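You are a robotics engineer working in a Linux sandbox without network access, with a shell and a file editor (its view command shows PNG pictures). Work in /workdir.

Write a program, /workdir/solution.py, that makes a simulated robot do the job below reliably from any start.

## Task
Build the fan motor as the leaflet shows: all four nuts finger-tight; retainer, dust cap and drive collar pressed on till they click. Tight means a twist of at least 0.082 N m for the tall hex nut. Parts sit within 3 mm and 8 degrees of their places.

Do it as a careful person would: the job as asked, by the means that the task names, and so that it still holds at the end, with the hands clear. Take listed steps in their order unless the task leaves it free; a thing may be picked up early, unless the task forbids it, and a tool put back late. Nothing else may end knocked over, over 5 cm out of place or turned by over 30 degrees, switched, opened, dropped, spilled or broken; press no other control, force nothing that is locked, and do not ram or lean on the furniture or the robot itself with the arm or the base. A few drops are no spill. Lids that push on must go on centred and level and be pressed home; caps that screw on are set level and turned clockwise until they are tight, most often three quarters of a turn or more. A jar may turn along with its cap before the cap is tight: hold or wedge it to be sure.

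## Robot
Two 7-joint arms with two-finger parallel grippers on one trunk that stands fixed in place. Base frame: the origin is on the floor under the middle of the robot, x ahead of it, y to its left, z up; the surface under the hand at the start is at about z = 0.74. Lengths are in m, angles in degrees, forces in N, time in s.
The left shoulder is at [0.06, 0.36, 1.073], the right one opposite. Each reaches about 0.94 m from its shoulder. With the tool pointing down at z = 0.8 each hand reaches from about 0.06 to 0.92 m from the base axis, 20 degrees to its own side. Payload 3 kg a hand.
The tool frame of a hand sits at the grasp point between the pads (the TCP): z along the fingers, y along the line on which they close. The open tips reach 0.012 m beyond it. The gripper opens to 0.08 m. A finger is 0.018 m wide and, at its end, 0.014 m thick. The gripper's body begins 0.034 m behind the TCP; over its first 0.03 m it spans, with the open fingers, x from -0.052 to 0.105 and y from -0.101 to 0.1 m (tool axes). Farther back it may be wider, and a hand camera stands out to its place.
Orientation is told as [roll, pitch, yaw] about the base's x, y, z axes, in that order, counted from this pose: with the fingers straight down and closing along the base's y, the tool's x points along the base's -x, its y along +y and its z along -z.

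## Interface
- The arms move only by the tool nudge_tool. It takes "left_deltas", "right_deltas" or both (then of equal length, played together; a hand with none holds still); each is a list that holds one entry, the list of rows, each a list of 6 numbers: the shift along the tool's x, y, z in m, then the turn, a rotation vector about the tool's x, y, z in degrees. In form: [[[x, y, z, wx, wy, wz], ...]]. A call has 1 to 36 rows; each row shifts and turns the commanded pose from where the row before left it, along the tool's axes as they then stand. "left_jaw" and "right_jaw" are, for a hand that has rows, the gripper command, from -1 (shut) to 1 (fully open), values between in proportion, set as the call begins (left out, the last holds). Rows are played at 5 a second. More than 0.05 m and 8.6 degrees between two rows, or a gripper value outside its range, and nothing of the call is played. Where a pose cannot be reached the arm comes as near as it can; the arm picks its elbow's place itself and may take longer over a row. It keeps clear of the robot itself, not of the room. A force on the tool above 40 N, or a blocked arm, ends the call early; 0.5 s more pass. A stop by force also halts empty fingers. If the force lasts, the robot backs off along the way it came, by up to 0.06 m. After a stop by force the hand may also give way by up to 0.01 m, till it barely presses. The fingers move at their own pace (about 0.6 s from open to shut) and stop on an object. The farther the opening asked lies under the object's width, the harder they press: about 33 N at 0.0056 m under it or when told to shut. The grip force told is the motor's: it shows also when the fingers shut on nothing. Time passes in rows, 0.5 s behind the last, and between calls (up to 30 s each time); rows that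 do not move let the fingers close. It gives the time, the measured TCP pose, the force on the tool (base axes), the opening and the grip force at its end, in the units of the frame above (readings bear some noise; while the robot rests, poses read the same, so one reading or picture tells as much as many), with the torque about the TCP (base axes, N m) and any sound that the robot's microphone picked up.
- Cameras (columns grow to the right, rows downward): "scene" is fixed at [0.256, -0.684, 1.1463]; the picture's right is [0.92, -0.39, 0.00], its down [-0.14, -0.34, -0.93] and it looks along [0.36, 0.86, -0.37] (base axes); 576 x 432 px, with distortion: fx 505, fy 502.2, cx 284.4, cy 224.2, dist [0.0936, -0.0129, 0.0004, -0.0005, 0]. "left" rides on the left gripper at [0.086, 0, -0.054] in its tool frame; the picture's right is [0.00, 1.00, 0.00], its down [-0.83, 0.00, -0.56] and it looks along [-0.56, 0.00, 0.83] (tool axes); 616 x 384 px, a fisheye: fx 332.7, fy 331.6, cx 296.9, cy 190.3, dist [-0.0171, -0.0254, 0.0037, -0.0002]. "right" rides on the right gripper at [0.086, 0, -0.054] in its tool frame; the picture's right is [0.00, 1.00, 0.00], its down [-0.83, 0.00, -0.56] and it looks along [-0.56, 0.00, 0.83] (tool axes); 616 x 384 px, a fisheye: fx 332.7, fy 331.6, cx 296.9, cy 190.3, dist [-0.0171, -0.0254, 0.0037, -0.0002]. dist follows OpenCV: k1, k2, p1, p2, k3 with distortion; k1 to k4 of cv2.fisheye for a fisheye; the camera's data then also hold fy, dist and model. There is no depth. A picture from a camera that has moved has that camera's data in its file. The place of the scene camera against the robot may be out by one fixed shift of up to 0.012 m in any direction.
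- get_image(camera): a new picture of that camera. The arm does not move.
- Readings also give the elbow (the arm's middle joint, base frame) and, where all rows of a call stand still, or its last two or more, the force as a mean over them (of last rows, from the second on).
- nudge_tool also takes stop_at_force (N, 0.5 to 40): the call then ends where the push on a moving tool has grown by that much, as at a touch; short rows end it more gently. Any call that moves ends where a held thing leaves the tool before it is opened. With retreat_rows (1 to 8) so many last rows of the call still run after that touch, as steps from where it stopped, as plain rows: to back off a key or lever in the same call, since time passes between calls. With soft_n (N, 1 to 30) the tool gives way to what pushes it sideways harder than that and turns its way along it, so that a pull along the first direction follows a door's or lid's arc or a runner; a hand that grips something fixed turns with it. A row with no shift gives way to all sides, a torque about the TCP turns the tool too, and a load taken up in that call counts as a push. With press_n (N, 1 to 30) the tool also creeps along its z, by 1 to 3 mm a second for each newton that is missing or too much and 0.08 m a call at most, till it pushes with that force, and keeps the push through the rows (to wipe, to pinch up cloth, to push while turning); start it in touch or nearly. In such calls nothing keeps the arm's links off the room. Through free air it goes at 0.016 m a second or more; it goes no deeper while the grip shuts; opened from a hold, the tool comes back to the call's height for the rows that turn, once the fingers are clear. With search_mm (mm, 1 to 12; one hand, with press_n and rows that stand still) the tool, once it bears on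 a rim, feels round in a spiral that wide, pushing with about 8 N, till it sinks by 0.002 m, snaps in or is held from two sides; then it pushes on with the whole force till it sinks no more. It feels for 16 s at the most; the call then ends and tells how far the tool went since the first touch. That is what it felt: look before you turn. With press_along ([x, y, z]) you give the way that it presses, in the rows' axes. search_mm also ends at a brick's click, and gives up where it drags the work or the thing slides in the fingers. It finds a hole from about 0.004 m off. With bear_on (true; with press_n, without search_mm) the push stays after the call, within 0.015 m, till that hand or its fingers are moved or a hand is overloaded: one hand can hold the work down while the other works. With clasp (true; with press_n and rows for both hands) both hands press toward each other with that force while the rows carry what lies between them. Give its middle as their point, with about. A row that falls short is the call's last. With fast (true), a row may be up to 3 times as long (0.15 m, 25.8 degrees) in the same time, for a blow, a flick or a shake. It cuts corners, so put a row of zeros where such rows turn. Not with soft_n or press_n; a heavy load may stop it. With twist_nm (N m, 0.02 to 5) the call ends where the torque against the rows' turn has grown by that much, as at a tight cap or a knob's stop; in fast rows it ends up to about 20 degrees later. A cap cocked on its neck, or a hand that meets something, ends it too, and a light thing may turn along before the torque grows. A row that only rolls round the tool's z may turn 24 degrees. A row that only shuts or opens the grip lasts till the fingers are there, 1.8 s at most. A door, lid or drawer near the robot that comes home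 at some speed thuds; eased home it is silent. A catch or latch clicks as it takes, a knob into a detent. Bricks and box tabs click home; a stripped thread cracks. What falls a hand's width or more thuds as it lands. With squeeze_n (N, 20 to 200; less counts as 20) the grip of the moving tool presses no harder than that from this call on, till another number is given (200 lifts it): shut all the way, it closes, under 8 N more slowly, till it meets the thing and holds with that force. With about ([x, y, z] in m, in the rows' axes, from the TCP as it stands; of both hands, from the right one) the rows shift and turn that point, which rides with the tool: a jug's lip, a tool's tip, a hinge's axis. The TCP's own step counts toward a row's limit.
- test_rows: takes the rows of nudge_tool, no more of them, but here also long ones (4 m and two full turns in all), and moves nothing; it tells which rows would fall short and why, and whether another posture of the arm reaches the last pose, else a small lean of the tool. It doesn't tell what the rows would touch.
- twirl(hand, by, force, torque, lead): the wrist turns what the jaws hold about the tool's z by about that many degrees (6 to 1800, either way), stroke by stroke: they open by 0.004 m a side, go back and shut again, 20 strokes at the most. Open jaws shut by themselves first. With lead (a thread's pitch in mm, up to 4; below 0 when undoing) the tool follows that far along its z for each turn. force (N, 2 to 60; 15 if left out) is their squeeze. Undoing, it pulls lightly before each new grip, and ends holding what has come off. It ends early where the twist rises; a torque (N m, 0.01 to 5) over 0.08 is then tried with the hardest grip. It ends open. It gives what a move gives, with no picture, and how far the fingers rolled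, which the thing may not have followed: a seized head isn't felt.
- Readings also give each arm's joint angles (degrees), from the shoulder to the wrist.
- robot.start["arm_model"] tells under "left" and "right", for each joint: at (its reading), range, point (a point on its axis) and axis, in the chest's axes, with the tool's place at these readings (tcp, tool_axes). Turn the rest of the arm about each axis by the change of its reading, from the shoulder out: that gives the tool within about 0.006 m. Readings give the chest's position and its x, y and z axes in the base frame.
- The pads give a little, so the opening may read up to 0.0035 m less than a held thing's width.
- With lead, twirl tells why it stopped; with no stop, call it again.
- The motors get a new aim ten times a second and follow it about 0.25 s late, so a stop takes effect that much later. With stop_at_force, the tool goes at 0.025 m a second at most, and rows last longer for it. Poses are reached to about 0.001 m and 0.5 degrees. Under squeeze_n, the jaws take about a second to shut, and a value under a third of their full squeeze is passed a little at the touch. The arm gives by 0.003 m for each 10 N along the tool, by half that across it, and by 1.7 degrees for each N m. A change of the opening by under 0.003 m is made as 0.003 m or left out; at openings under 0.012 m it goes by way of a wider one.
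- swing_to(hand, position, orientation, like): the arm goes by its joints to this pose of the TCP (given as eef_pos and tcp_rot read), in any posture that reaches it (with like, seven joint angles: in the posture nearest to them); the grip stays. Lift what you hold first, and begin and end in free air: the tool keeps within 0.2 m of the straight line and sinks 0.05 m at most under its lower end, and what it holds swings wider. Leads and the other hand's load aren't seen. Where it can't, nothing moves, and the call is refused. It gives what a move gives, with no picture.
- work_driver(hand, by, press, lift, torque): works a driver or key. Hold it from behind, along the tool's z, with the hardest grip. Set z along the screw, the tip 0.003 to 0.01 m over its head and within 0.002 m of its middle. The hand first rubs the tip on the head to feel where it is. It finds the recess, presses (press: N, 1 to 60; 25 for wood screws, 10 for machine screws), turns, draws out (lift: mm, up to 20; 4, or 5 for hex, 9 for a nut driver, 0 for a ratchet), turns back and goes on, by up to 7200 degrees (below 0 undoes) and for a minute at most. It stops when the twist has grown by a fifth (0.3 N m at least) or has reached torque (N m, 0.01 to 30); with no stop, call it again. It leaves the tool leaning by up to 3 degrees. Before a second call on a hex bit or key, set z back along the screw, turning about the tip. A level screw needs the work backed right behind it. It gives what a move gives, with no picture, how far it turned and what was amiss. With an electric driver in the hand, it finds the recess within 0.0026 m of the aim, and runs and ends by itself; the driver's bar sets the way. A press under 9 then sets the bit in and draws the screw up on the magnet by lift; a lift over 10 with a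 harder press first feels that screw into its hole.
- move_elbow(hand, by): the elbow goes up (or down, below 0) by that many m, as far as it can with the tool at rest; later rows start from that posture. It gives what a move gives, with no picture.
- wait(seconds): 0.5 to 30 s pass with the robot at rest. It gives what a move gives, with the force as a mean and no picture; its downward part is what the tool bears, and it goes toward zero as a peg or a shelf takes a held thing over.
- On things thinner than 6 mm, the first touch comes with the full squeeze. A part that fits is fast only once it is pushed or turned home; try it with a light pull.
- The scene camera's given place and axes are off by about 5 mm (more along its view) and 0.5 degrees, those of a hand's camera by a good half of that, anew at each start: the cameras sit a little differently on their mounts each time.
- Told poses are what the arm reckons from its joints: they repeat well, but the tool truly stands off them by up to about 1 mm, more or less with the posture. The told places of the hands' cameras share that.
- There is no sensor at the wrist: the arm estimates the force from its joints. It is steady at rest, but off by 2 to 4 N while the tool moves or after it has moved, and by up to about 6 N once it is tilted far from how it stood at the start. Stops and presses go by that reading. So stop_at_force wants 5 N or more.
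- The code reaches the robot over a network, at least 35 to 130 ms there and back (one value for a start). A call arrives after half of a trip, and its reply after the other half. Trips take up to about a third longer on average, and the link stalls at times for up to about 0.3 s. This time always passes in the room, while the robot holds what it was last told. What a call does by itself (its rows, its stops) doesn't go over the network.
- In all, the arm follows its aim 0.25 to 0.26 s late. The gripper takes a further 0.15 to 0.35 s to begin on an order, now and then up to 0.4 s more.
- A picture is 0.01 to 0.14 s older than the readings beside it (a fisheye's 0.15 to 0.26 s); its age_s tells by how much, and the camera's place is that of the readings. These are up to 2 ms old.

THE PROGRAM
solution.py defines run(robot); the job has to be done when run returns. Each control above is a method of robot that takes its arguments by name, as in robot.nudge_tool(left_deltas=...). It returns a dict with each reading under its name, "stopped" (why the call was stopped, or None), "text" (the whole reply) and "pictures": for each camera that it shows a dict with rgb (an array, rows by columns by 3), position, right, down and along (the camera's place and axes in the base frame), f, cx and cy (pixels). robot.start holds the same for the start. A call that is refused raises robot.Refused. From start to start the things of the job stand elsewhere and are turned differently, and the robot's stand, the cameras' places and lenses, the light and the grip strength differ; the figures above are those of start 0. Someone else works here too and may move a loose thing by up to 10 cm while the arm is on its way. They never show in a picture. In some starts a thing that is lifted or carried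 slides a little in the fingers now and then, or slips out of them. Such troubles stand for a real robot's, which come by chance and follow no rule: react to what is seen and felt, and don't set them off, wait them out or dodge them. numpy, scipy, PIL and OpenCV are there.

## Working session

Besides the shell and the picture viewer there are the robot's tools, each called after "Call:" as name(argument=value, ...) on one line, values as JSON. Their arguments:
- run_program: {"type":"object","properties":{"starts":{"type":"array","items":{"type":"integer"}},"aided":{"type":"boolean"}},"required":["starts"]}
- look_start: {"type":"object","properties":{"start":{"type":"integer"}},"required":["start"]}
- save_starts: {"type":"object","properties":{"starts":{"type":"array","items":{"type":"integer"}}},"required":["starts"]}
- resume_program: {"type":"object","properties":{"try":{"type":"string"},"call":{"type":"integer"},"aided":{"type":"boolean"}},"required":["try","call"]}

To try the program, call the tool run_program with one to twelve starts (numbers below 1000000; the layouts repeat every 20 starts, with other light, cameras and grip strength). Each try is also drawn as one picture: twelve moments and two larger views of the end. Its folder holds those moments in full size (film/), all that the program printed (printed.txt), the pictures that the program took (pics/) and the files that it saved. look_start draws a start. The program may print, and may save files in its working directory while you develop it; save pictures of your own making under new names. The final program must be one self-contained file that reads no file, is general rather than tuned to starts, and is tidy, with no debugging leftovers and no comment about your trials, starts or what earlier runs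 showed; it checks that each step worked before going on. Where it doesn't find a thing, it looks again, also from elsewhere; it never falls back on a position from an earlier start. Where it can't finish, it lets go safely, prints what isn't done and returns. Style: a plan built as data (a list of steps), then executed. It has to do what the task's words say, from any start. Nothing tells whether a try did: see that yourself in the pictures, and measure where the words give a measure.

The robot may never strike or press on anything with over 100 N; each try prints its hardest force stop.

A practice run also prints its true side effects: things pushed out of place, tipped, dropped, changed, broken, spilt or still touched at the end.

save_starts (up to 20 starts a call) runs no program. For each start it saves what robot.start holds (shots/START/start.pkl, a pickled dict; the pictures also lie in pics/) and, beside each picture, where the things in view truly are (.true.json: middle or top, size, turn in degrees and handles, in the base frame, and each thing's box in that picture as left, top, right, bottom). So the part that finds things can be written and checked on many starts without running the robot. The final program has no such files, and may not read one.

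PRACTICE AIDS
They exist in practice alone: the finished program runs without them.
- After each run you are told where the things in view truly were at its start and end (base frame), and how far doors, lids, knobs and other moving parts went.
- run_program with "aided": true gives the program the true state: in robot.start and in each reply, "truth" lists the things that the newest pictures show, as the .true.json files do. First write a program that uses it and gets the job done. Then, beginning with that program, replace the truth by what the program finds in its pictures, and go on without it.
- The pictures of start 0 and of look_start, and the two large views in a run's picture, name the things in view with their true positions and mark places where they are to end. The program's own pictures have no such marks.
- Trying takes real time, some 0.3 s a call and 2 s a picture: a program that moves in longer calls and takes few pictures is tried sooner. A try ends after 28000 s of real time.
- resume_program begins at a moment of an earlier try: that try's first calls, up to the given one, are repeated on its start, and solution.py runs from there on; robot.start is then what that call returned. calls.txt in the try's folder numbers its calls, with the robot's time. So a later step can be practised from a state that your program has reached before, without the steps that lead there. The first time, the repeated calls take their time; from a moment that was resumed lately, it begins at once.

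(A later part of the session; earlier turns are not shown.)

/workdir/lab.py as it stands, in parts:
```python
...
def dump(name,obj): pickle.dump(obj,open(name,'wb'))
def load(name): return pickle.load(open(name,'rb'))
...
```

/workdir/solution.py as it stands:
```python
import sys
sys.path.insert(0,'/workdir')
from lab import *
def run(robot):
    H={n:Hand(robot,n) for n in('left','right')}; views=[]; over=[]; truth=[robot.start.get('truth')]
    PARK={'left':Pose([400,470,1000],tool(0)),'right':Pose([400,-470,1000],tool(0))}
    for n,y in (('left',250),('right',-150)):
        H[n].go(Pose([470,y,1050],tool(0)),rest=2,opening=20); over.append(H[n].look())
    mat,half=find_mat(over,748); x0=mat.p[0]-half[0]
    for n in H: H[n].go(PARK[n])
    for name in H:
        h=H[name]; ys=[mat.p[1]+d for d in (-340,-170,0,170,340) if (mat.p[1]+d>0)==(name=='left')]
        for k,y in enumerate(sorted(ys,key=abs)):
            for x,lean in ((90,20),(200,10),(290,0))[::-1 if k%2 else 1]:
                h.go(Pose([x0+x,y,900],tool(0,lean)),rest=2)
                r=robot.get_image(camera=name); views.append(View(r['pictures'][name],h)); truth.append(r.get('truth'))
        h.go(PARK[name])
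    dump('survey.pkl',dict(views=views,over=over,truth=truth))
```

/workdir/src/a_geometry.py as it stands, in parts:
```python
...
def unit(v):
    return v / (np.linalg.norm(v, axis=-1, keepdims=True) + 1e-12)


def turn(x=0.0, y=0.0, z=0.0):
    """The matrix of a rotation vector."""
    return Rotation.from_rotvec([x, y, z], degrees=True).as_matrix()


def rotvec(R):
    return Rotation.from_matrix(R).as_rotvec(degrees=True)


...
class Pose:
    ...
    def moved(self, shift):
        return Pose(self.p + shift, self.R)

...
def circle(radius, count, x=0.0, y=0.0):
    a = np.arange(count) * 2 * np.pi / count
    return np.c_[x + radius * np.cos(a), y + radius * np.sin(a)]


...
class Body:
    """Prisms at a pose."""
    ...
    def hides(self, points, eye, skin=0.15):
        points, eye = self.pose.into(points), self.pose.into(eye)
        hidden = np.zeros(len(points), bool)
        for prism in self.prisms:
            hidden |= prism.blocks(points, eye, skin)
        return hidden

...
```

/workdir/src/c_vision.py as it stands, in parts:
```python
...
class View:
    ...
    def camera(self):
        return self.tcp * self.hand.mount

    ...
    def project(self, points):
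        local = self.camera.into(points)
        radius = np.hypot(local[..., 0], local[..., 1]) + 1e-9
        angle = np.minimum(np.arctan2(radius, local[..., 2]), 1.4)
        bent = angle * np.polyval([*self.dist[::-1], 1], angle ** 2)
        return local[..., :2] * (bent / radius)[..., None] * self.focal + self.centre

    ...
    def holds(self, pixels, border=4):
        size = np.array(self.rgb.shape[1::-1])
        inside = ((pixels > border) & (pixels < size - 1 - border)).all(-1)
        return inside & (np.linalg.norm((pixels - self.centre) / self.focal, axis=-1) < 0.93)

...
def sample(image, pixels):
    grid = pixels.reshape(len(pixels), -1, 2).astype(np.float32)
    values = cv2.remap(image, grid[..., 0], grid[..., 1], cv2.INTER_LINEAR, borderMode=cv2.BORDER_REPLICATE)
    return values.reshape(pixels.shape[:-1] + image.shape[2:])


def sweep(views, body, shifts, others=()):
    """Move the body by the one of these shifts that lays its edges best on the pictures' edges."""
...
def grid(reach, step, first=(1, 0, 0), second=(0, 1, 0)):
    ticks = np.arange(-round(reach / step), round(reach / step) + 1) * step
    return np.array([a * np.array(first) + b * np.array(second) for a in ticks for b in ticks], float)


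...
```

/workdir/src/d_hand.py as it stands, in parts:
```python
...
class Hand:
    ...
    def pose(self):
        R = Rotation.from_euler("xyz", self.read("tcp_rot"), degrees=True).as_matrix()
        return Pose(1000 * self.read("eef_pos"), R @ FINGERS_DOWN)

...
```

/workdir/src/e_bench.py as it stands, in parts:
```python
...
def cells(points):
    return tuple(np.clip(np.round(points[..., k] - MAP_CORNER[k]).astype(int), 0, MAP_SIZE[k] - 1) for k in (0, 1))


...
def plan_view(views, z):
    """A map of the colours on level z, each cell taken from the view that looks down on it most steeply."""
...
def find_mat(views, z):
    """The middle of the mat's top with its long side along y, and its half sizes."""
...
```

Call:
run_program(starts=[10,11,12,13,14,15,16,17,18,19], aided=true)

```text
start 10: the program ran to its end; ended at 46 s after 38 calls; force stops 0; side effects: none; picture: runs/024_start10/film.png
truly, at the start (base frame, m): bronze bush middle [0.741, 0.07, 0.755], turned 72.0 degrees; felt ring middle [0.759, 0.197, 0.752], turned 92.0 degrees; bronze bush middle [0.698, 0.16, 0.755], turned 121.0 degrees; felt ring middle [0.466, 0.109, 0.752], turned 27.0 degrees; wound stator middle [0.741, 0.257, 0.765], turned -103.0 degrees; motor rotor middle [0.508, 0.516, 0.801], turned -120.0 degrees; thrust washer middle [0.497, 0.45, 0.757], turned -90.0 degrees; shaft spacer middle [0.542, 0.229, 0.755], turned 112.0 degrees; front end bell middle [0.627, 0.0, 0.762], turned -90.0 degrees; stud sleeve middle [0.784, 0.159, 0.749], turned -131.0 degrees; stud sleeve middle [0.772, -0.184, 0.757], turned 73.0 degrees; stud sleeve middle [0.584, -0.216, 0.757], turned 46.0 degrees; stud sleeve middle [0.679, -0.106, 0.757], turned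 -117.0 degrees; bush retainer middle [0.694, 0.349, 0.753], turned 41.0 degrees; tall hex nut middle [0.481, 0.17, 0.754], turned 160.0 degrees; tall hex nut middle [0.644, -0.054, 0.754], turned 52.0 degrees
truly, at the end (base frame, m): bronze bush middle [0.741, 0.07, 0.755], turned 72.0 degrees; felt ring middle [0.759, 0.197, 0.752], turned 92.0 degrees; bronze bush middle [0.698, 0.16, 0.755], turned 121.0 degrees; felt ring middle [0.466, 0.109, 0.752], turned 27.0 degrees; wound stator middle [0.741, 0.257, 0.765], turned -103.0 degrees; motor rotor middle [0.508, 0.516, 0.801], turned -120.0 degrees; thrust washer middle [0.497, 0.45, 0.757], turned -90.0 degrees; shaft spacer middle [0.542, 0.229, 0.755], turned 112.0 degrees; front end bell middle [0.627, 0.0, 0.762], turned -90.0 degrees; stud sleeve middle [0.784, 0.159, 0.749], turned -131.0 degrees; stud sleeve middle [0.772, -0.184, 0.757], turned 73.0 degrees; stud sleeve middle [0.584, -0.216, 0.757], turned 46.0 degrees; stud sleeve middle [0.679, -0.106, 0.757], turned -117.0 degrees; bush retainer middle [0.694, 0.349, 0.753], turned 41.0 degrees; tall hex nut middle [0.481, 0.17, 0.754], turned 160.0 degrees; tall hex nut middle [0.644, -0.054, 0.754], turned 52.0 degrees

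start 11: the program ran to its end; ended at 45 s after 38 calls; force stops 0; side effects: none; picture: runs/024_start11/film.png
truly, at the start (base frame, m): bronze bush middle [0.75, 0.044, 0.755], turned -38.0 degrees; felt ring middle [0.438, 0.16, 0.752], turned 46.0 degrees; bronze bush middle [0.545, 0.009, 0.755], turned 132.0 degrees; felt ring middle [0.444, 0.224, 0.752], turned -80.0 degrees; wound stator middle [0.554, 0.293, 0.765], turned -134.0 degrees; motor rotor middle [0.622, 0.552, 0.793], turned 52.0 degrees; thrust washer middle [0.497, 0.45, 0.757], turned -90.0 degrees; shaft spacer middle [0.529, 0.224, 0.755], turned 133.0 degrees; front end bell middle [0.627, 0.0, 0.762], turned -90.0 degrees; stud sleeve middle [0.748, 0.14, 0.757], turned -23.0 degrees; stud sleeve middle [0.509, -0.016, 0.757], turned 99.0 degrees; stud sleeve middle [0.71, 0.092, 0.757], turned 66.0 degrees; stud sleeve middle [0.537, 0.104, 0.757], turned -10.0 degrees; bush retainer middle [0.603, 0.468, 0.753], turned -88.0 degrees; tall hex nut middle [0.416, -0.204, 0.746], turned 92.0 degrees; tall hex nut middle [0.612, -0.187, 0.754], turned -4.0 degrees
truly, at the end (base frame, m): bronze bush middle [0.75, 0.044, 0.755], turned -38.0 degrees; felt ring middle [0.438, 0.16, 0.752], turned 46.0 degrees; bronze bush middle [0.545, 0.009, 0.755], turned 132.0 degrees; felt ring middle [0.444, 0.224, 0.752], turned -80.0 degrees; wound stator middle [0.554, 0.293, 0.765], turned -134.0 degrees; motor rotor middle [0.622, 0.552, 0.793], turned 52.0 degrees; shaft spacer middle [0.529, 0.224, 0.755], turned 133.0 degrees; front end bell middle [0.627, 0.0, 0.762], turned -90.0 degrees; stud sleeve middle [0.748, 0.14, 0.757], turned -23.0 degrees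; stud sleeve middle [0.509, -0.016, 0.757], turned 99.0 degrees; stud sleeve middle [0.71, 0.092, 0.757], turned 66.0 degrees; stud sleeve middle [0.537, 0.104, 0.757], turned -10.0 degrees; bush retainer middle [0.603, 0.468, 0.753], turned -88.0 degrees; tall hex nut middle [0.416, -0.204, 0.746], turned 92.0 degrees; tall hex nut middle [0.612, -0.187, 0.754], turned -4.0 degrees; tall hex nut middle [0.723, -0.187, 0.754], turned -93.0 degrees

start 12: the program ran to its end; ended at 45 s after 38 calls; force stops 0; side effects: none; picture: runs/024_start12/film.png
truly, at the start (base frame, m): bronze bush middle [0.44, 0.219, 0.755], turned -179.0 degrees; felt ring middle [0.461, 0.128, 0.752], turned 6.0 degrees; bronze bush middle [0.608, 0.029, 0.755], turned -106.0 degrees; felt ring middle [0.323, -0.157, 0.75], turned 66.0 degrees; wound stator middle [0.602, 0.269, 0.765], turned -112.0 degrees; motor rotor middle [0.496, 0.304, 0.801], turned 150.0 degrees; thrust washer middle [0.397, 0.3, 0.757], turned -90.0 degrees; shaft spacer middle [0.375, 0.261, 0.755], turned 57.0 degrees; front end bell middle [0.527, -0.15, 0.762], turned -90.0 degrees; stud sleeve middle [0.425, -0.024, 0.757], turned -156.0 degrees; stud sleeve middle [0.458, -0.087, 0.757], turned -38.0 degrees; stud sleeve middle [0.65, -0.048, 0.757], turned -165.0 degrees; stud sleeve middle [0.454, -0.202, 0.757], turned 8.0 degrees; bush retainer middle [0.631, 0.077, 0.753], turned 70.0 degrees; tall hex nut middle [0.457, 0.077, 0.754], turned -47.0 degrees; tall hex nut middle [0.529, -0.384, 0.754], turned 65.0 degrees
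truly, at the end (base frame, m): bronze bush middle [0.44, 0.219, 0.755], turned -179.0 degrees; felt ring middle [0.461, 0.128, 0.752], turned 6.0 degrees; bronze bush middle [0.608, 0.029, 0.755], turned -106.0 degrees; felt ring middle [0.323, -0.157, 0.75], turned 66.0 degrees; wound stator middle [0.602, 0.269, 0.765], turned -112.0 degrees; motor rotor middle [0.496, 0.304, 0.801], turned 150.0 degrees; thrust washer middle [0.397, 0.3, 0.757], turned -90.0 degrees; shaft spacer middle [0.375, 0.261, 0.755], turned 57.0 degrees; front end bell middle [0.527, -0.15, 0.762], turned -90.0 degrees; stud sleeve middle [0.425, -0.024, 0.757], turned -156.0 degrees; stud sleeve middle [0.458, -0.087, 0.757], turned -38.0 degrees; stud sleeve middle [0.65, -0.048, 0.757], turned -165.0 degrees; stud sleeve middle [0.454, -0.202, 0.757], turned 8.0 degrees; bush retainer middle [0.631, 0.077, 0.753], turned 70.0 degrees; tall hex nut middle [0.457, 0.077, 0.754], turned -47.0 degrees; tall hex nut middle [0.529, -0.384, 0.754], turned 65.0 degrees

start 13: the program ran to its end; ended at 44 s after 38 calls; force stops 0; side effects: none; picture: runs/024_start13/film.png
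truly, at the start (base frame, m): bronze bush middle [0.526, 0.178, 0.755], turned 158.0 degrees; felt ring middle [0.416, -0.093, 0.752], turned 135.0 degrees; bronze bush middle [0.4, 0.102, 0.755], turned -6.0 degrees; felt ring middle [0.405, 0.064, 0.752], turned 156.0 degrees; wound stator middle [0.621, 0.097, 0.765], turned -111.0 degrees; motor rotor middle [0.494, -0.109, 0.801], turned -128.0 degrees; thrust washer middle [0.447, 0.25, 0.757], turned -90.0 degrees; shaft spacer middle [0.404, 0.01, 0.755], turned 61.0 degrees; front end bell middle [0.577, -0.2, 0.762], turned -90.0 degrees; stud sleeve middle [0.511, 0.073, 0.757], turned 146.0 degrees; stud sleeve middle [0.422, -0.326, 0.757], turned 70.0 degrees; stud sleeve middle [0.603, -0.422, 0.757], turned -162.0 degrees; stud sleeve middle [0.705, -0.109, 0.757], turned -24.0 degrees; bush retainer middle [0.503, 0.036, 0.753], turned 5.0 degrees; tall hex nut middle [0.461, -0.039, 0.754], turned -162.0 degrees; tall hex nut middle [0.508, -0.182, 0.754], turned 13.0 degrees
truly, at the end (base frame, m): bronze bush middle [0.526, 0.178, 0.755], turned 158.0 degrees; felt ring middle [0.416, -0.093, 0.752], turned 135.0 degrees; bronze bush middle [0.4, 0.102, 0.755], turned -6.0 degrees; felt ring middle [0.405, 0.064, 0.752], turned 156.0 degrees; wound stator middle [0.621, 0.097, 0.765], turned -111.0 degrees; motor rotor middle [0.494, -0.109, 0.801], turned -128.0 degrees; thrust washer middle [0.447, 0.25, 0.757], turned -90.0 degrees; shaft spacer middle [0.404, 0.01, 0.755], turned 61.0 degrees; front end bell middle [0.577, -0.2, 0.762], turned -90.0 degrees; stud sleeve middle [0.511, 0.073, 0.757], turned 146.0 degrees; stud sleeve middle [0.422, -0.326, 0.757], turned 70.0 degrees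; stud sleeve middle [0.603, -0.422, 0.757], turned -162.0 degrees; stud sleeve middle [0.705, -0.109, 0.757], turned -24.0 degrees; bush retainer middle [0.503, 0.036, 0.753], turned 5.0 degrees; tall hex nut middle [0.461, -0.039, 0.754], turned -162.0 degrees; tall hex nut middle [0.508, -0.182, 0.754], turned 13.0 degrees

start 14: the program ran to its end; ended at 44 s after 38 calls; force stops 0; side effects: none; picture: runs/024_start14/film.png
truly, at the start (base frame, m): bronze bush middle [0.733, 0.295, 0.755], turned -11.0 degrees; felt ring middle [0.513, 0.434, 0.752], turned 104.0 degrees; bronze bush middle [0.793, -0.248, 0.746], turned -84.0 degrees; felt ring middle [0.506, 0.059, 0.752], turned 61.0 degrees; wound stator middle [0.662, 0.195, 0.765], turned -105.0 degrees; motor rotor middle [0.69, 0.365, 0.801], turned -112.0 degrees; thrust washer middle [0.497, 0.35, 0.757], turned -90.0 degrees; shaft spacer middle [0.437, 0.119, 0.755], turned 102.0 degrees; front end bell middle [0.627, -0.1, 0.762], turned -90.0 degrees; stud sleeve middle [0.534, -0.096, 0.757], turned -30.0 degrees; stud sleeve middle [0.438, -0.134, 0.757], turned -87.0 degrees; stud sleeve middle [0.454, -0.321, 0.757], turned 148.0 degrees; stud sleeve middle [0.691, -0.008, 0.757], turned -40.0 degrees; bush retainer middle [0.743, 0.059, 0.753], turned -107.0 degrees; tall hex nut middle [0.695, -0.063, 0.754], turned 36.0 degrees; tall hex nut middle [0.742, -0.305, 0.754], turned -70.0 degrees
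truly, at the end (base frame, m): bronze bush middle [0.733, 0.295, 0.755], turned -11.0 degrees; felt ring middle [0.513, 0.434, 0.752], turned 104.0 degrees; bronze bush middle [0.793, -0.248, 0.746], turned -84.0 degrees; felt ring middle [0.506, 0.059, 0.752], turned 61.0 degrees; wound stator middle [0.662, 0.195, 0.765], turned -105.0 degrees; motor rotor middle [0.69, 0.365, 0.801], turned -112.0 degrees; thrust washer middle [0.497, 0.35, 0.757], turned -90.0 degrees; shaft spacer middle [0.437, 0.119, 0.755], turned 102.0 degrees; front end bell middle [0.627, -0.1, 0.762], turned -90.0 degrees; stud sleeve middle [0.534, -0.096, 0.757], turned -30.0 degrees; stud sleeve middle [0.438, -0.134, 0.757], turned -87.0 degrees; stud sleeve middle [0.454, -0.321, 0.757], turned 148.0 degrees; stud sleeve middle [0.691, -0.008, 0.757], turned -40.0 degrees; bush retainer middle [0.743, 0.059, 0.753], turned -107.0 degrees; tall hex nut middle [0.695, -0.063, 0.754], turned 36.0 degrees; tall hex nut middle [0.742, -0.305, 0.754], turned -70.0 degrees

start 15: the program ran to its end; ended at 45 s after 38 calls; force stops 0; side effects: none; picture: runs/024_start15/film.png
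truly, at the start (base frame, m): bronze bush middle [0.474, 0.206, 0.755], turned -85.0 degrees; felt ring middle [0.504, 0.164, 0.752], turned -153.0 degrees; bronze bush middle [0.437, 0.066, 0.755], turned 57.0 degrees; felt ring middle [0.462, -0.004, 0.752], turned 129.0 degrees; wound stator middle [0.586, 0.141, 0.765], turned 65.0 degrees; motor rotor middle [0.405, 0.353, 0.793], turned 129.0 degrees; thrust washer middle [0.397, 0.25, 0.757], turned -90.0 degrees; shaft spacer middle [0.366, 0.067, 0.755], turned 160.0 degrees; front end bell middle [0.527, -0.2, 0.762], turned -90.0 degrees; stud sleeve middle [0.62, 0.072, 0.757], turned 118.0 degrees; stud sleeve middle [0.69, -0.353, 0.749], turned -158.0 degrees; stud sleeve middle [0.614, -0.052, 0.757], turned 75.0 degrees; stud sleeve middle [0.481, -0.369, 0.757], turned -99.0 degrees; bush retainer middle [0.572, 0.231, 0.753], turned 117.0 degrees; tall hex nut middle [0.533, -0.434, 0.754], turned 158.0 degrees; tall hex nut middle [0.318, -0.156, 0.746], turned 59.0 degrees
truly, at the end (base frame, m): bronze bush middle [0.474, 0.206, 0.755], turned -85.0 degrees; felt ring middle [0.504, 0.164, 0.752], turned -153.0 degrees; bronze bush middle [0.437, 0.066, 0.755], turned 57.0 degrees; felt ring middle [0.462, -0.004, 0.752], turned 129.0 degrees; wound stator middle [0.586, 0.141, 0.765], turned 65.0 degrees; motor rotor middle [0.405, 0.353, 0.793], turned 129.0 degrees; thrust washer middle [0.397, 0.25, 0.757], turned -90.0 degrees; shaft spacer middle [0.366, 0.067, 0.755], turned 160.0 degrees; front end bell middle [0.527, -0.2, 0.762], turned -90.0 degrees; stud sleeve middle [0.62, 0.072, 0.757], turned 118.0 degrees; stud sleeve middle [0.69, -0.353, 0.749], turned -158.0 degrees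; stud sleeve middle [0.614, -0.052, 0.757], turned 75.0 degrees; stud sleeve middle [0.481, -0.369, 0.757], turned -99.0 degrees; bush retainer middle [0.572, 0.231, 0.753], turned 117.0 degrees; tall hex nut middle [0.533, -0.434, 0.754], turned 158.0 degrees; tall hex nut middle [0.318, -0.156, 0.746], turned 59.0 degrees

start 16: the program ran to its end; ended at 47 s after 38 calls; force stops 0; side effects: none; picture: runs/024_start16/film.png
truly, at the start (base frame, m): bronze bush middle [0.552, 0.237, 0.755], turned -37.0 degrees; felt ring middle [0.504, 0.427, 0.752], turned -106.0 degrees; bronze bush middle [0.441, 0.22, 0.755], turned -143.0 degrees; felt ring middle [0.729, -0.04, 0.752], turned 90.0 degrees; wound stator middle [0.732, 0.121, 0.765], turned -76.0 degrees; motor rotor middle [0.621, 0.344, 0.801], turned -170.0 degrees; thrust washer middle [0.497, 0.35, 0.757], turned -90.0 degrees; shaft spacer middle [0.512, 0.285, 0.755], turned -16.0 degrees; front end bell middle [0.627, -0.1, 0.762], turned -90.0 degrees; stud sleeve middle [0.543, 0.071, 0.757], turned -83.0 degrees; stud sleeve middle [0.746, -0.076, 0.757], turned 143.0 degrees; stud sleeve middle [0.42, -0.271, 0.749], turned -78.0 degrees; stud sleeve middle [0.74, 0.019, 0.757], turned 130.0 degrees; bush retainer middle [0.716, 0.334, 0.753], turned 43.0 degrees; tall hex nut middle [0.555, -0.009, 0.754], turned -156.0 degrees; tall hex nut middle [0.439, -0.176, 0.754], turned -71.0 degrees
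truly, at the end (base frame, m): bronze bush middle [0.552, 0.237, 0.755], turned -37.0 degrees; felt ring middle [0.504, 0.427, 0.752], turned -106.0 degrees; bronze bush middle [0.441, 0.22, 0.755], turned -143.0 degrees; felt ring middle [0.729, -0.04, 0.752], turned 90.0 degrees; wound stator middle [0.732, 0.121, 0.765], turned -76.0 degrees; motor rotor middle [0.621, 0.344, 0.801], turned -170.0 degrees; thrust washer middle [0.497, 0.35, 0.757], turned -90.0 degrees; shaft spacer middle [0.512, 0.285, 0.755], turned -16.0 degrees; front end bell middle [0.627, -0.1, 0.762], turned -90.0 degrees; stud sleeve middle [0.543, 0.071, 0.757], turned -83.0 degrees; stud sleeve middle [0.746, -0.076, 0.757], turned 143.0 degrees; stud sleeve middle [0.42, -0.271, 0.749], turned -78.0 degrees; stud sleeve middle [0.74, 0.019, 0.757], turned 130.0 degrees; bush retainer middle [0.716, 0.334, 0.753], turned 43.0 degrees; tall hex nut middle [0.555, -0.009, 0.754], turned -156.0 degrees; tall hex nut middle [0.439, -0.176, 0.754], turned -71.0 degrees

start 17: the program ran to its end; ended at 44 s after 38 calls; force stops 0; side effects: none; picture: runs/024_start17/film.png
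truly, at the start (base frame, m): bronze bush middle [0.641, 0.34, 0.755], turned -16.0 degrees; felt ring middle [0.432, 0.429, 0.752], turned -143.0 degrees; bronze bush middle [0.507, -0.093, 0.755], turned 131.0 degrees; felt ring middle [0.701, -0.275, 0.752], turned 154.0 degrees; wound stator middle [0.534, 0.182, 0.765], turned 178.0 degrees; motor rotor middle [0.657, 0.154, 0.801], turned 34.0 degrees; thrust washer middle [0.447, 0.35, 0.757], turned -90.0 degrees; shaft spacer middle [0.445, 0.211, 0.755], turned -116.0 degrees; front end bell middle [0.577, -0.1, 0.762], turned -90.0 degrees; stud sleeve middle [0.449, -0.045, 0.757], turned -179.0 degrees; stud sleeve middle [0.501, 0.113, 0.757], turned -154.0 degrees; stud sleeve middle [0.5, -0.266, 0.757], turned 66.0 degrees; stud sleeve middle [0.498, -0.173, 0.757], turned -160.0 degrees; bush retainer middle [0.402, 0.126, 0.753], turned 149.0 degrees; tall hex nut middle [0.445, -0.163, 0.754], turned 6.0 degrees; tall hex nut middle [0.682, -0.051, 0.754], turned -166.0 degrees
truly, at the end (base frame, m): bronze bush middle [0.641, 0.34, 0.755], turned -16.0 degrees; felt ring middle [0.432, 0.429, 0.752], turned -143.0 degrees; bronze bush middle [0.507, -0.093, 0.755], turned 131.0 degrees; felt ring middle [0.701, -0.275, 0.752], turned 154.0 degrees; wound stator middle [0.534, 0.182, 0.765], turned 178.0 degrees; motor rotor middle [0.657, 0.154, 0.801], turned 34.0 degrees; thrust washer middle [0.447, 0.35, 0.757], turned -90.0 degrees; shaft spacer middle [0.445, 0.211, 0.755], turned -116.0 degrees; front end bell middle [0.577, -0.1, 0.762], turned -90.0 degrees; stud sleeve middle [0.449, -0.045, 0.757], turned -179.0 degrees; stud sleeve middle [0.501, 0.113, 0.757], turned -154.0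 degrees; stud sleeve middle [0.5, -0.266, 0.757], turned 66.0 degrees; stud sleeve middle [0.498, -0.173, 0.757], turned -160.0 degrees; bush retainer middle [0.402, 0.126, 0.753], turned 149.0 degrees; tall hex nut middle [0.445, -0.163, 0.754], turned 6.0 degrees; tall hex nut middle [0.682, -0.051, 0.754], turned -166.0 degrees

start 18: the program ran to its end; ended at 43 s after 38 calls; force stops 0; side effects: none; picture: runs/024_start18/film.png
truly, at the start (base frame, m): bronze bush middle [0.632, 0.073, 0.755], turned -100.0 degrees; felt ring middle [0.563, 0.472, 0.752], turned -40.0 degrees; bronze bush middle [0.346, 0.3, 0.755], turned -73.0 degrees; felt ring middle [0.572, -0.08, 0.752], turned 28.0 degrees; wound stator middle [0.56, 0.264, 0.765], turned 77.0 degrees; motor rotor middle [0.434, 0.093, 0.801], turned -9.0 degrees; thrust washer middle [0.397, 0.45, 0.757], turned -90.0 degrees; shaft spacer middle [0.487, 0.549, 0.747], turned -138.0 degrees; front end bell middle [0.527, 0.0, 0.762], turned -90.0 degrees; stud sleeve middle [0.315, -0.136, 0.746], turned -90.0 degrees; stud sleeve middle [0.63, -0.186, 0.757], turned 165.0 degrees; stud sleeve middle [0.586, 0.119, 0.757], turned -29.0 degrees; stud sleeve middle [0.417, -0.108, 0.757], turned -142.0 degrees; bush retainer middle [0.449, 0.366, 0.753], turned -12.0 degrees; tall hex nut middle [0.486, -0.254, 0.746], turned -5.0 degrees; tall hex nut middle [0.4, -0.06, 0.754], turned 105.0 degrees
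truly, at the end (base frame, m): bronze bush middle [0.632, 0.073, 0.755], turned -100.0 degrees; felt ring middle [0.563, 0.472, 0.752], turned -40.0 degrees; felt ring middle [0.572, -0.08, 0.752], turned 28.0 degrees; wound stator middle [0.56, 0.264, 0.765], turned 77.0 degrees; motor rotor middle [0.434, 0.093, 0.801], turned -9.0 degrees; shaft spacer middle [0.487, 0.549, 0.747], turned -138.0 degrees; front end bell middle [0.527, 0.0, 0.762], turned -90.0 degrees; stud sleeve middle [0.315, -0.136, 0.746], turned -90.0 degrees; stud sleeve middle [0.63, -0.186, 0.757], turned 165.0 degrees; stud sleeve middle [0.586, 0.119, 0.757], turned -29.0 degrees; stud sleeve middle [0.417, -0.108, 0.757], turned -142.0 degrees; bush retainer middle [0.449, 0.366, 0.753], turned -12.0 degrees; tall hex nut middle [0.486, -0.254, 0.746], turned -5.0 degrees; tall hex nut middle [0.4, -0.06, 0.754], turned 105.0 degrees; tall hex nut middle [0.651, 0.005, 0.754], turned -86.0 degrees; tall hex nut middle [0.396, -0.17, 0.754], turned -171.0 degrees

start 19: the program ran to its end; ended at 43 s after 38 calls; force stops 0; side effects: none; picture: runs/024_start19/film.png
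truly, at the start (base frame, m): bronze bush middle [0.571, 0.089, 0.755], turned -145.0 degrees; felt ring middle [0.711, 0.35, 0.752], turned 82.0 degrees; bronze bush middle [0.535, 0.249, 0.755], turned -95.0 degrees; felt ring middle [0.423, 0.208, 0.751], turned -119.0 degrees; wound stator middle [0.441, 0.131, 0.765], turned -21.0 degrees; motor rotor middle [0.463, 0.515, 0.801], turned -43.0 degrees; thrust washer middle [0.497, 0.45, 0.757], turned -90.0 degrees; shaft spacer middle [0.657, 0.391, 0.755], turned 18.0 degrees; front end bell middle [0.627, 0.0, 0.762], turned -90.0 degrees; stud sleeve middle [0.465, 0.023, 0.757], turned -113.0 degrees; stud sleeve middle [0.663, -0.188, 0.757], turned 129.0 degrees; stud sleeve middle [0.767, 0.089, 0.757], turned -54.0 degrees; stud sleeve middle [0.56, -0.143, 0.757], turned 135.0 degrees; bush retainer middle [0.455, 0.342, 0.753], turned -51.0 degrees; tall hex nut middle [0.791, -0.033, 0.746], turned -62.0 degrees; tall hex nut middle [0.714, 0.169, 0.754], turned 155.0 degrees
truly, at the end (base frame, m): bronze bush middle [0.571, 0.089, 0.755], turned -145.0 degrees; felt ring middle [0.711, 0.35, 0.752], turned 82.0 degrees; bronze bush middle [0.535, 0.249, 0.755], turned -95.0 degrees; felt ring middle [0.423, 0.208, 0.751], turned -119.0 degrees; wound stator middle [0.441, 0.131, 0.765], turned -21.0 degrees; motor rotor middle [0.463, 0.515, 0.801], turned -43.0 degrees; thrust washer middle [0.497, 0.45, 0.757], turned -90.0 degrees; shaft spacer middle [0.657, 0.391, 0.755], turned 18.0 degrees; front end bell middle [0.627, 0.0, 0.762], turned -90.0 degrees; stud sleeve middle [0.465, 0.023, 0.757], turned -113.0 degrees; stud sleeve middle [0.663, -0.188, 0.757], turned 129.0 degrees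; stud sleeve middle [0.767, 0.089, 0.757], turned -54.0 degrees; stud sleeve middle [0.56, -0.143, 0.757], turned 135.0 degrees; bush retainer middle [0.455, 0.342, 0.753], turned -51.0 degrees; tall hex nut middle [0.791, -0.033, 0.746], turned -62.0 degrees; tall hex nut middle [0.714, 0.169, 0.754], turned 155.0 degrees
```

```bash
cd /workdir && cat > data.py <<'E'
from lab import *
def rundir(k): return f'/workdir/runs/02{3 if k<10 else 4}_start{k}'
NAMES={'bronze bush':'bush','felt ring':'felt ring','wound stator':'stator','motor rotor':'rotor','thrust washer':'washer','shaft spacer':'spacer','front end bell':'bell','stud sleeve':'sleeve','bush retainer':'retainer','tall hex nut':'nut','dust cap':'cap','drive collar':'collar'}
def survey(k):
    d=load(rundir(k)+'/survey.pkl'); T=[]
    for t in d['truth']:
        for e in t or []:
            if 'centre' not in e: continue
            c=1000*np.array(e['centre'])
            if not any(o['name']==e['name'] and np.linalg.norm(o['c']-c)<3 for o in T): T.append(dict(e,c=c,kind=NAMES.get(e['name'],e['name'])))
    d['T']=T; return d
E
python3 - <<'E'
from data import *
from collections import Counter
for k in range(20):
    d=survey(k); c=Counter(t['kind'] for t in d['T'])
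    if k==0:
        for t in d['T']:
            if t['name'] not in NAMES: print({a:b for a,b in t.items() if a not in('c','kind')})
    print(k,len(d['views']),sum(v for a,v in c.items() if a in NAMES.values()),[(t['kind'],t['c'].round().tolist(),t.get('tilt')) for t in d['T'] if t['name'] in NAMES and ((t.get('tilt') or 0)>3)], 'wood',[t['kind'] for t in d['T'] if t['name'] in NAMES and (t.get('tilt') or 0)<=3 and t['c'][2]-500*t['size'][2]<744])
E
```

```text
0 15 16 [] wood []
1 15 16 [] wood []
2 15 16 [('felt ring', [568.0, -447.0, 749.0], 28), ('rotor', [889.0, 72.0, 753.0], 100)] wood []
3 15 16 [('spacer', [462.0, 437.0, 746.0], 90)] wood ['sleeve', 'nut']
4 15 16 [] wood ['sleeve']
5 15 16 [] wood ['rotor', 'sleeve', 'nut']
6 15 16 [] wood ['sleeve']
7 15 16 [] wood []
8 15 16 [] wood ['spacer']
9 15 16 [] wood ['bush', 'nut']
10 15 16 [] wood ['sleeve']
11 15 16 [('nut', [416.0, -204.0, 746.0], 90)] wood ['rotor']
12 15 16 [('felt ring', [323.0, -157.0, 750.0], 37)] wood []
13 15 16 [] wood []
14 15 16 [('bush', [793.0, -248.0, 746.0], 90)] wood []
15 15 16 [] wood ['rotor', 'sleeve', 'nut']
16 15 16 [] wood ['sleeve']
17 15 16 [] wood []
18 15 16 [('sleeve', [315.0, -136.0, 746.0], 90), ('nut', [486.0, -254.0, 746.0], 90)] wood ['spacer']
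19 15 16 [('felt ring', [423.0, 208.0, 751.0], 40)] wood ['nut']
```

```bash
cd /workdir && cat > m6.py <<'E'
from data import *
def rgbmap(views,z):
    x, y = np.indices(MAP_SIZE)[:, ::5, ::5] + 2.0
    points = np.dstack([x + MAP_CORNER[0], y + MAP_CORNER[1], np.full(x.shape, z)])
    colours, best = np.zeros((*MAP_SIZE, 3), np.uint8), np.zeros(MAP_SIZE, np.float32)
    for view in views:
        coarse = np.dstack([view.project(points), unit(view.camera.p - points)[..., 2]])
        fine = cv2.resize(coarse.astype(np.float32), MAP_SIZE[::-1])
        pixels, steep = fine[..., :2], fine[..., 2]
        better = view.holds(pixels) & (pixels[..., 1] < view.centre[1] + 0.25 * view.focal[1]) & (steep > best)
        colours[better], best[better] = sample(view.rgb, pixels)[better], steep[better]
    return colours
if __name__=='__main__':
    ims=[]
    for k in map(int,sys.argv[1:]):
        d=survey(k); m=rgbmap(d['views'],755); mat,half=find_mat(d['over'],748)
        i,j=cells(mat.p); m=np.pad(m,((300,300),(300,300),(0,0)))[i+300-250:i+300+330,j+300-470:j+300+520]
        ims.append(m[::-1,::-1]); print(k,mat.p,half,[len(t) for t in d['truth']])
    cv2.imwrite('v/t.png',np.vstack(ims)[...,::-1])
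E
python3 m6.py 2 18
```

```text
2 [650.5 -53.  748. ] [176.5 392. ] [16, 16, 16, 16, 16, 16, 16, 16, 16, 16, 16, 16, 16, 16, 16, 16]
18 [508.62 147.62 748.  ] [166.83 385.53] [16, 16, 16, 16, 16, 16, 16, 16, 16, 16, 16, 16, 16, 16, 16, 16]
```

View /workdir/v/t.png

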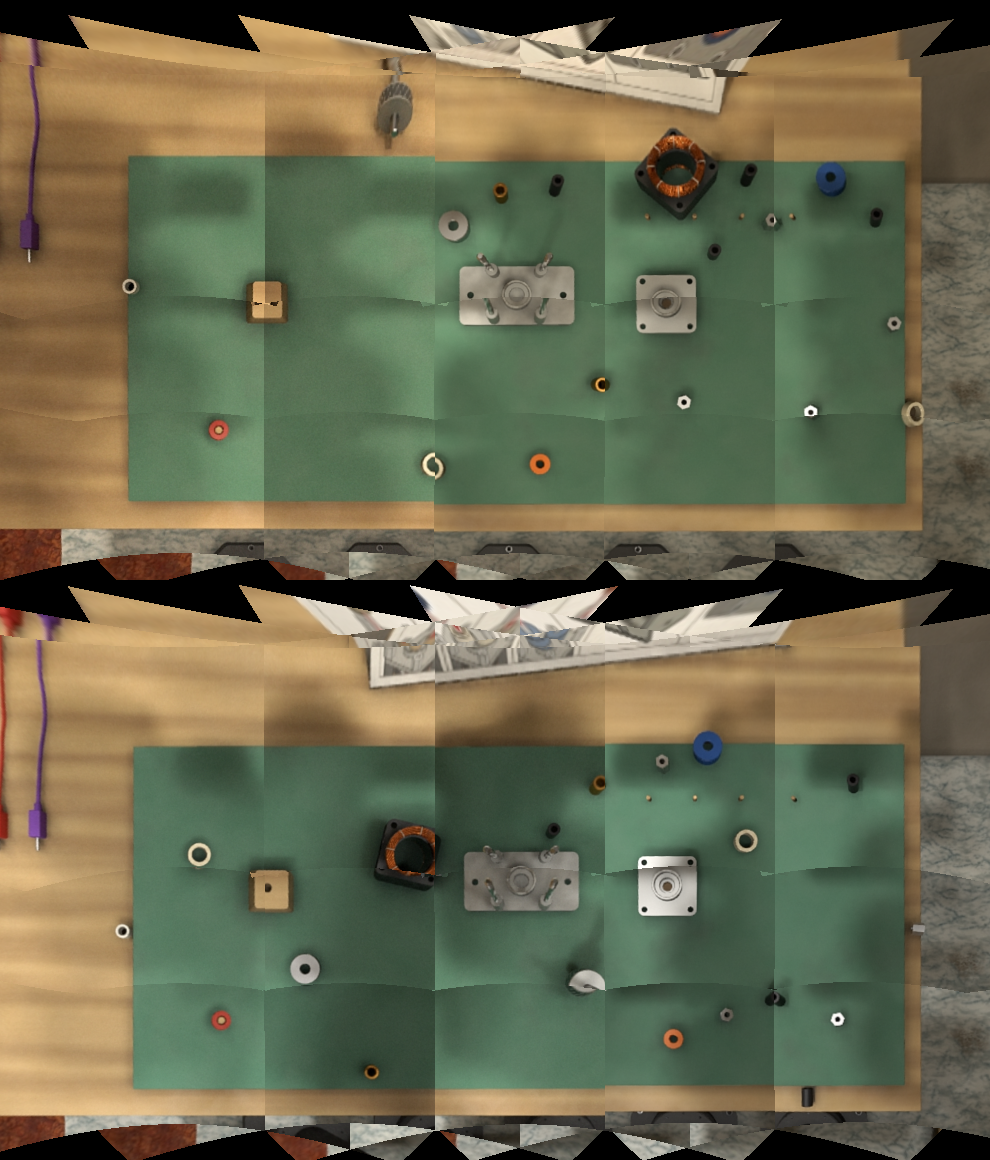

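```bash
cd /workdir && cat > m7.py <<'E'
from data import *
from collections import defaultdict
FACE={'bush':(5.6,13.5),'felt ring':(9.5,8.6),'retainer':(10,9.6),'stator':(22,33.5),'rotor':(10,35.7),'washer':(7,3.4),'spacer':(5.7,13.1),'sleeve':(4.3,18.4),'bell':(21,4.9),'nut':(4.4,12)}
C=defaultdict(list)
for k in range(20):
    d=survey(k); V=d['views']; cols=[v.colours() for v in V]
    for t in d['T']:
        if (t.get('tilt') or 0)>3: continue
        kind=t['kind']; foot=t['c'][2]-500*t['size'][2]; foot=min((740,748,755.5),key=lambda z:abs(z-foot))
        b=Body(SHAPES[kind],Pose([*t['c'][:2],foot],turn(z=t['yaw']+(30 if kind=='nut' else 0))))
        r,z=FACE[kind]; pts=b.pose.out(np.c_[circle(r,16),np.full(16,z)])
        use=sorted([i for i,v in enumerate(V) if v.holds(v.project(pts),15).all() and not v.fingers.hides(pts,v.camera.p,-5).any()],key=lambda i:np.linalg.norm(V[i].camera.p-b.pose.p))[:3]
        cs=[]
        for i in use:
            bb=Body(b.prisms,b.pose); sweep([V[i]],bb,grid(5,.7)); sc=fit([V[i]],bb,(5,5,.1,.01,.01,3 if kind in('nut','stator','bell') else .01))
            cs.append(np.r_[np.median(sample(cols[i],V[i].project(bb.pose.out(np.c_[circle(r,16),np.full(16,z)]))),0),sc])
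        C[kind].append(np.median(cs,0))
    mat,half=find_mat(d['over'],748); m=plan_view(V,745)
    p=mat.out([[half[0]+25,y,0] for y in range(-300,300,40)]+[[x,half[1]+25,0] for x in range(-150,150,40)])
    w=m[cells(p)]; C['wood'].append(np.r_[np.nanmedian(w,0),0]); C['woodsd'].append(np.r_[np.nanstd(w,0),0])
    C['half'].append(np.r_[half,mat.yaw,0])
for kind,c in C.items():
    c=np.array(c); print(f'{kind:10}',len(c),'med',np.median(c,0),'min',c.min(0),'max',c.max(0))
E
time python3 m7.py
```

```text
bush       39 med [ 0.56 -0.38 -0.    0.93] min [ 0.49 -0.45 -0.42  0.65] max [ 0.62 -0.33  0.21  0.99]
felt ring  37 med [0.33 0.05 0.67 0.89] min [ 0.29 -0.01  0.36  0.62] max [0.37 0.14 0.81 0.96]
stator     20 med [ 0.78 -0.32 -0.09  0.69] min [ 0.69 -0.4  -0.49  0.46] max [ 0.89 -0.22  0.12  0.97]
rotor      19 med [0.31 0.14 0.31 0.75] min [0.3  0.12 0.17 0.53] max [0.32 0.16 0.51 0.86]
washer     20 med [ 1.02  0.02 -0.16  0.76] min [ 0.99  0.   -0.31  0.7 ] max [ 1.1   0.06 -0.02  0.83]
spacer     19 med [0.31 0.11 0.55 0.84] min [0.27 0.08 0.34 0.64] max [0.34 0.17 0.77 0.94]
bell       20 med [0.31 0.15 0.38 0.8 ] min [0.3  0.14 0.25 0.46] max [0.31 0.16 0.45 0.95]
sleeve     79 med [ 0.29  0.14 -0.6   0.94] min [ 0.2  -0.02 -1.19  0.48] max [ 0.43  0.18 -0.28  0.98]
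retainer   20 med [0.34 0.14 0.24 0.86] min [0.29 0.09 0.04 0.56] max [0.37 0.18 0.63 0.95]
nut        38 med [0.3  0.16 0.48 0.91] min [0.28 0.07 0.02 0.74] max [0.38 0.21 0.78 0.98]
wood       20 med [ 0.48 -0.15  0.28  0.  ] min [ 0.47 -0.17  0.03  0.  ] max [ 0.5  -0.14  0.35  0.  ]
woodsd     20 med [0.02 0.03 0.18 0.  ] min [0.01 0.02 0.14 0.  ] max [0.14 0.18 0.56 0.  ]
half       20 med [174.75 388.49   0.     0.  ] min [166.83 385.    -0.43   0.  ] max [179.5  393.5    0.34   0.  ]
real	0m45.894s
user	0m45.827s
sys	0m2.486s
```

```bash
cd /workdir && cat runs/007_start0/solution.py | tail -25; cat > m8.py <<'E'
# offline mount calibration of the recorded surveys, from the truth
from data import *
for k in range(20):
    d=survey(k); V=d['views']; out=[]
    for name in('left','right'):
        vs=[v for v in V if v.hand.name==name]; h=vs[0].hand
        things=[]
        for t in d['T']:
            if (t.get('tilt') or 0)>3 or t['kind'] in('rotor','washer','bell'): continue
            kind=t['kind']; foot=t['c'][2]-500*t['size'][2]; foot=min((740,748),key=lambda z:abs(z-foot))
            P=Pose([*t['c'][:2],foot],turn(z=t['yaw']+(30 if kind=='nut' else 0)))
            things.append(Body(SHAPES[kind],P))
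        class Many:
            pose=Pose()
            def edges(s,eye):
                e=[b.edges(eye) for b in things if np.linalg.norm(b.pose.p-eye)<330] or [things[0].edges(eye)]
                return np.vstack([a for a,b in e]),np.vstack([b for a,b in e])
        m=Many(); 
        best=None
        for dz in (0,-3,3):
            h.mount=h.told_mount.moved(vec(z=dz)); m.pose=Pose()
            sc=fit(vs,m,[1e-4]*6,reaches=(9,7,5,4,3,2,1.5),mount=(3,3,3,.4,.4,.4))
            if best is None or sc>best[0]: best=(sc,h.mount)
        h.mount=best[1]; out.append(f'{best[0]:.2f} {h.mount.p-h.told_mount.p} {rotvec(h.mount.R@h.told_mount.R.T)}')
    print(k,*out); dump(f'v/s{k}.pkl',d)
E
time python3 m8.py
```

```text
sys.path.insert(0,'/workdir')
from lab import *
def run(robot):
    robot=Tap(robot); H={n:Hand(robot,n) for n in('left','right')}; V={}; ims=[]
    park={'left':Pose([450,480,1020],tool(0)),'right':Pose([450,-400,1020],tool(0))}
    for h in H.values(): h.go(park[h.name])
    for n,h in H.items():
        base=Body(SHAPES['base'],Pose([637,100,748]))
        h.go(Pose([637,100,920],tool(0))); views=[]
        for yaw,lean,z in ((0,0,860),(-90,0,860),(0,25,865),(0,-20,870),(90,0,860),(0,0,900)):
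            h.go(Pose([637,100,z],tool(yaw,lean)),rest=3); views.append(h.look())
        sweep(views[:1],base,grid(8,1))
        s=fit(views,base,(20,20,20,.3,.3,10),reaches=(12,10,8,6,4,3,2,1.5,1.5),mount=(3,3,3,.3,.3,.3))
        log(n,s,ps(base.pose),ps(h.mount)); V[n]=(views,base)
        ims+=[overlay(v,[base]) for v in views[:4]]
        if n=='left':
            for kind,p,z,yaws in (('retainer',(585,312),790,(0,-80)),('washer',(497,400),790,(0,-80)),('stator',(479,180),805,(0,-80)),('cap',(456,105),800,(0,-80)),('rotor',(700,182),875,(0,))):
                h.go(Pose([*h.aim.p[:2],900],tool(0)),Pose([*p,900],tool(0))); V[kind]=[]
                for yaw in yaws: h.go(Pose([*p,z],tool(yaw)),rest=3); V[kind].append(h.look())
            for yaw in (0,80,-80): h.go(Pose([742,182,885],tool(yaw)),rest=3); V['rotor'].append(h.look())
        else:
            kind='collar'; p=(765,-175); h.go(Pose([*p,900],tool(0))); V[kind]=[]
            for yaw,z in ((0,800),(25,800),(0,860)): h.go(Pose([*p,z],tool(yaw)),rest=3); V[kind].append(h.look())
        h.go(Pose([*h.aim.p[:2],950],tool(0)),park[n])
    dump('V.pkl',V); dump('H.pkl',H); sheet(ims,4,'o.png'); log(time.time()-robot.t0)
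0 0.77 [-3.1   2.33  0.44] [-0.14  0.09  0.12] 0.90 [-2.62 -0.88  0.06] [ 0.06 -0.22 -0.01]
1 0.87 [-2.22  1.83  5.25] [-0.22 -0.04 -0.13] 0.91 [-0.11  2.08 -0.88] [0.24 0.06 0.15]
2 0.88 [-0.56  0.86  4.13] [ 0.07 -0.05 -0.02] 0.89 [-2.41 -0.48 -0.94] [-0.26  0.02  0.05]
3 0.67 [ 1.94  1.12 -2.35] [ 0.07 -0.19  0.16] 0.83 [-2.12  2.82  0.92] [ 0.14 -0.16 -0.22]
4 0.82 [ 1.79 -0.32 -0.59] [ 0.02 -0.09  0.04] 0.86 [-2.84  0.83 -2.17] [ 0.06 -0.12  0.02]
5 0.78 [ 0.19  0.2  -1.16] [-0.13  0.14  0.26] 0.89 [ 0.93 -2.33  0.25] [ 0.08  0.04 -0.  ]
6 0.85 [1.8  2.06 5.59] [-0.02 -0.25 -0.17] 0.90 [ 1.89  2.35 -3.41] [-0.34 -0.11 -0.14]
7 0.68 [-1.21 -2.33  2.25] [ 0.2  -0.22  0.12] 0.83 [ 6.69 -1.67 -3.16] [0.11 0.15 0.09]
8 0.87 [ 5.13 -0.65 -2.47] [-0.19 -0.34  0.07] 0.92 [-3.3  -0.3   2.26] [-0.14  0.14 -0.15]
9 0.78 [ 0.66  1.65 -3.98] [-0.34  0.23  0.08] 0.85 [ 1.04 -0.56 -1.37] [-0.18 -0.33  0.11]
10 0.78 [-1.34  0.64  4.76] [-0.18  0.16  0.09] 0.83 [-5.25  0.73  0.19] [-0.04  0.34  0.3 ]
11 0.85 [ 1.15 -1.52 -3.78] [ 0.28 -0.2   0.11] 0.93 [-5.72  2.7   5.01] [-0.5   0.35  0.12]
12 0.79 [-1.37  1.75  0.11] [ 0.23 -0.03 -0.09] 0.93 [-0.14  0.47  1.28] [ 0.18  0.09 -0.09]
13 0.87 [-1.74 -1.63  3.  ] [-0.47  0.09 -0.17] 0.90 [0.83 0.37 2.07] [-0.2  -0.15 -0.2 ]
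14 0.88 [-1.07 -0.27  0.28] [-0.27  0.05 -0.01] 0.90 [-1.55  1.6   0.46] [ 0.14  0.11 -0.09]
15 0.82 [ 6.46  0.8  -5.94] [ 0.31 -0.68  0.18] 0.90 [1.67 1.63 2.02] [-0.11 -0.21 -0.19]
16 0.78 [-0.61  0.46  1.65] [-0.15 -0.22 -0.03] 0.90 [-0.69  4.14 -4.83] [-0.03 -0.12  0.25]
17 0.92 [-1.66  2.99  5.47] [-0.43  0.13  0.34] 0.88 [ 1.18 -0.8   4.48] [ 0.06 -0.13  0.21]
18 0.83 [ 1.15  2.6  -0.8 ] [-0.33 -0.06  0.06] 0.88 [ 6.13 -0.16 -4.59] [-0.02 -0.08  0.12]
19 0.87 [-1.5   2.48  1.92] [-0.08  0.02  0.16] 0.84 [-3.65 -2.11  3.18] [-0.18  0.08  0.12]
real	0m24.441s
user	0m24.349s
sys	0m0.247s
```

```bash
cd /workdir && cat > m9.py <<'E'
from data import *
WOOD=np.array([0.48,-0.15],np.float32)
def fg(view):
    c=view.colours(); ch=c[...,:2]
    t=np.clip(ch@WOOD/(WOOD@WOOD),-0.15,1.1)
    return np.linalg.norm(ch-t[...,None]*WOOD,axis=-1).astype(np.float32)
def hull(views,z):
    x, y = np.indices(MAP_SIZE)[:, ::5, ::5] + 2.0
    points = np.dstack([x + MAP_CORNER[0], y + MAP_CORNER[1], np.full(x.shape, z)])
    tot=np.zeros(MAP_SIZE,np.float32); W=np.zeros(MAP_SIZE,np.float32)
    for view in views:
        coarse = np.dstack([view.project(points), unit(view.camera.p - points)[..., 2]])
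        fine = cv2.resize(coarse.astype(np.float32), MAP_SIZE[::-1])
        pixels, steep = fine[..., :2], fine[..., 2]
        w = (view.holds(pixels) & (pixels[..., 1] < view.centre[1] + 0.25 * view.focal[1]))*np.maximum(steep,0)**6
        tot+=w*sample(np.clip(fg(view)/0.14,0,1),pixels); W+=w
    return np.where(W>0,tot/np.maximum(W,1e-9),0.5)
if __name__=='__main__':
    ims=[]
    for k in map(int,sys.argv[1:]):
        d=load(f'v/s{k}.pkl'); t=time.time(); m=(255*hull(d['views'],753)).astype(np.uint8); mat,half=find_mat(d['over'],748); print(time.time()-t)
        i,j=cells(mat.p); m=np.pad(m,300)[i+300-250:i+300+330,j+300-470:j+300+520]
        ims.append(m[::-1,::-1])
    cv2.imwrite('v/t.png',np.vstack([np.hstack(ims[:2]),np.hstack(ims[2:])]))
E
python3 m9.py 2 18 9 14
```

```text
1.591115951538086
1.5885319709777832
1.5887579917907715
1.5850284099578857
```

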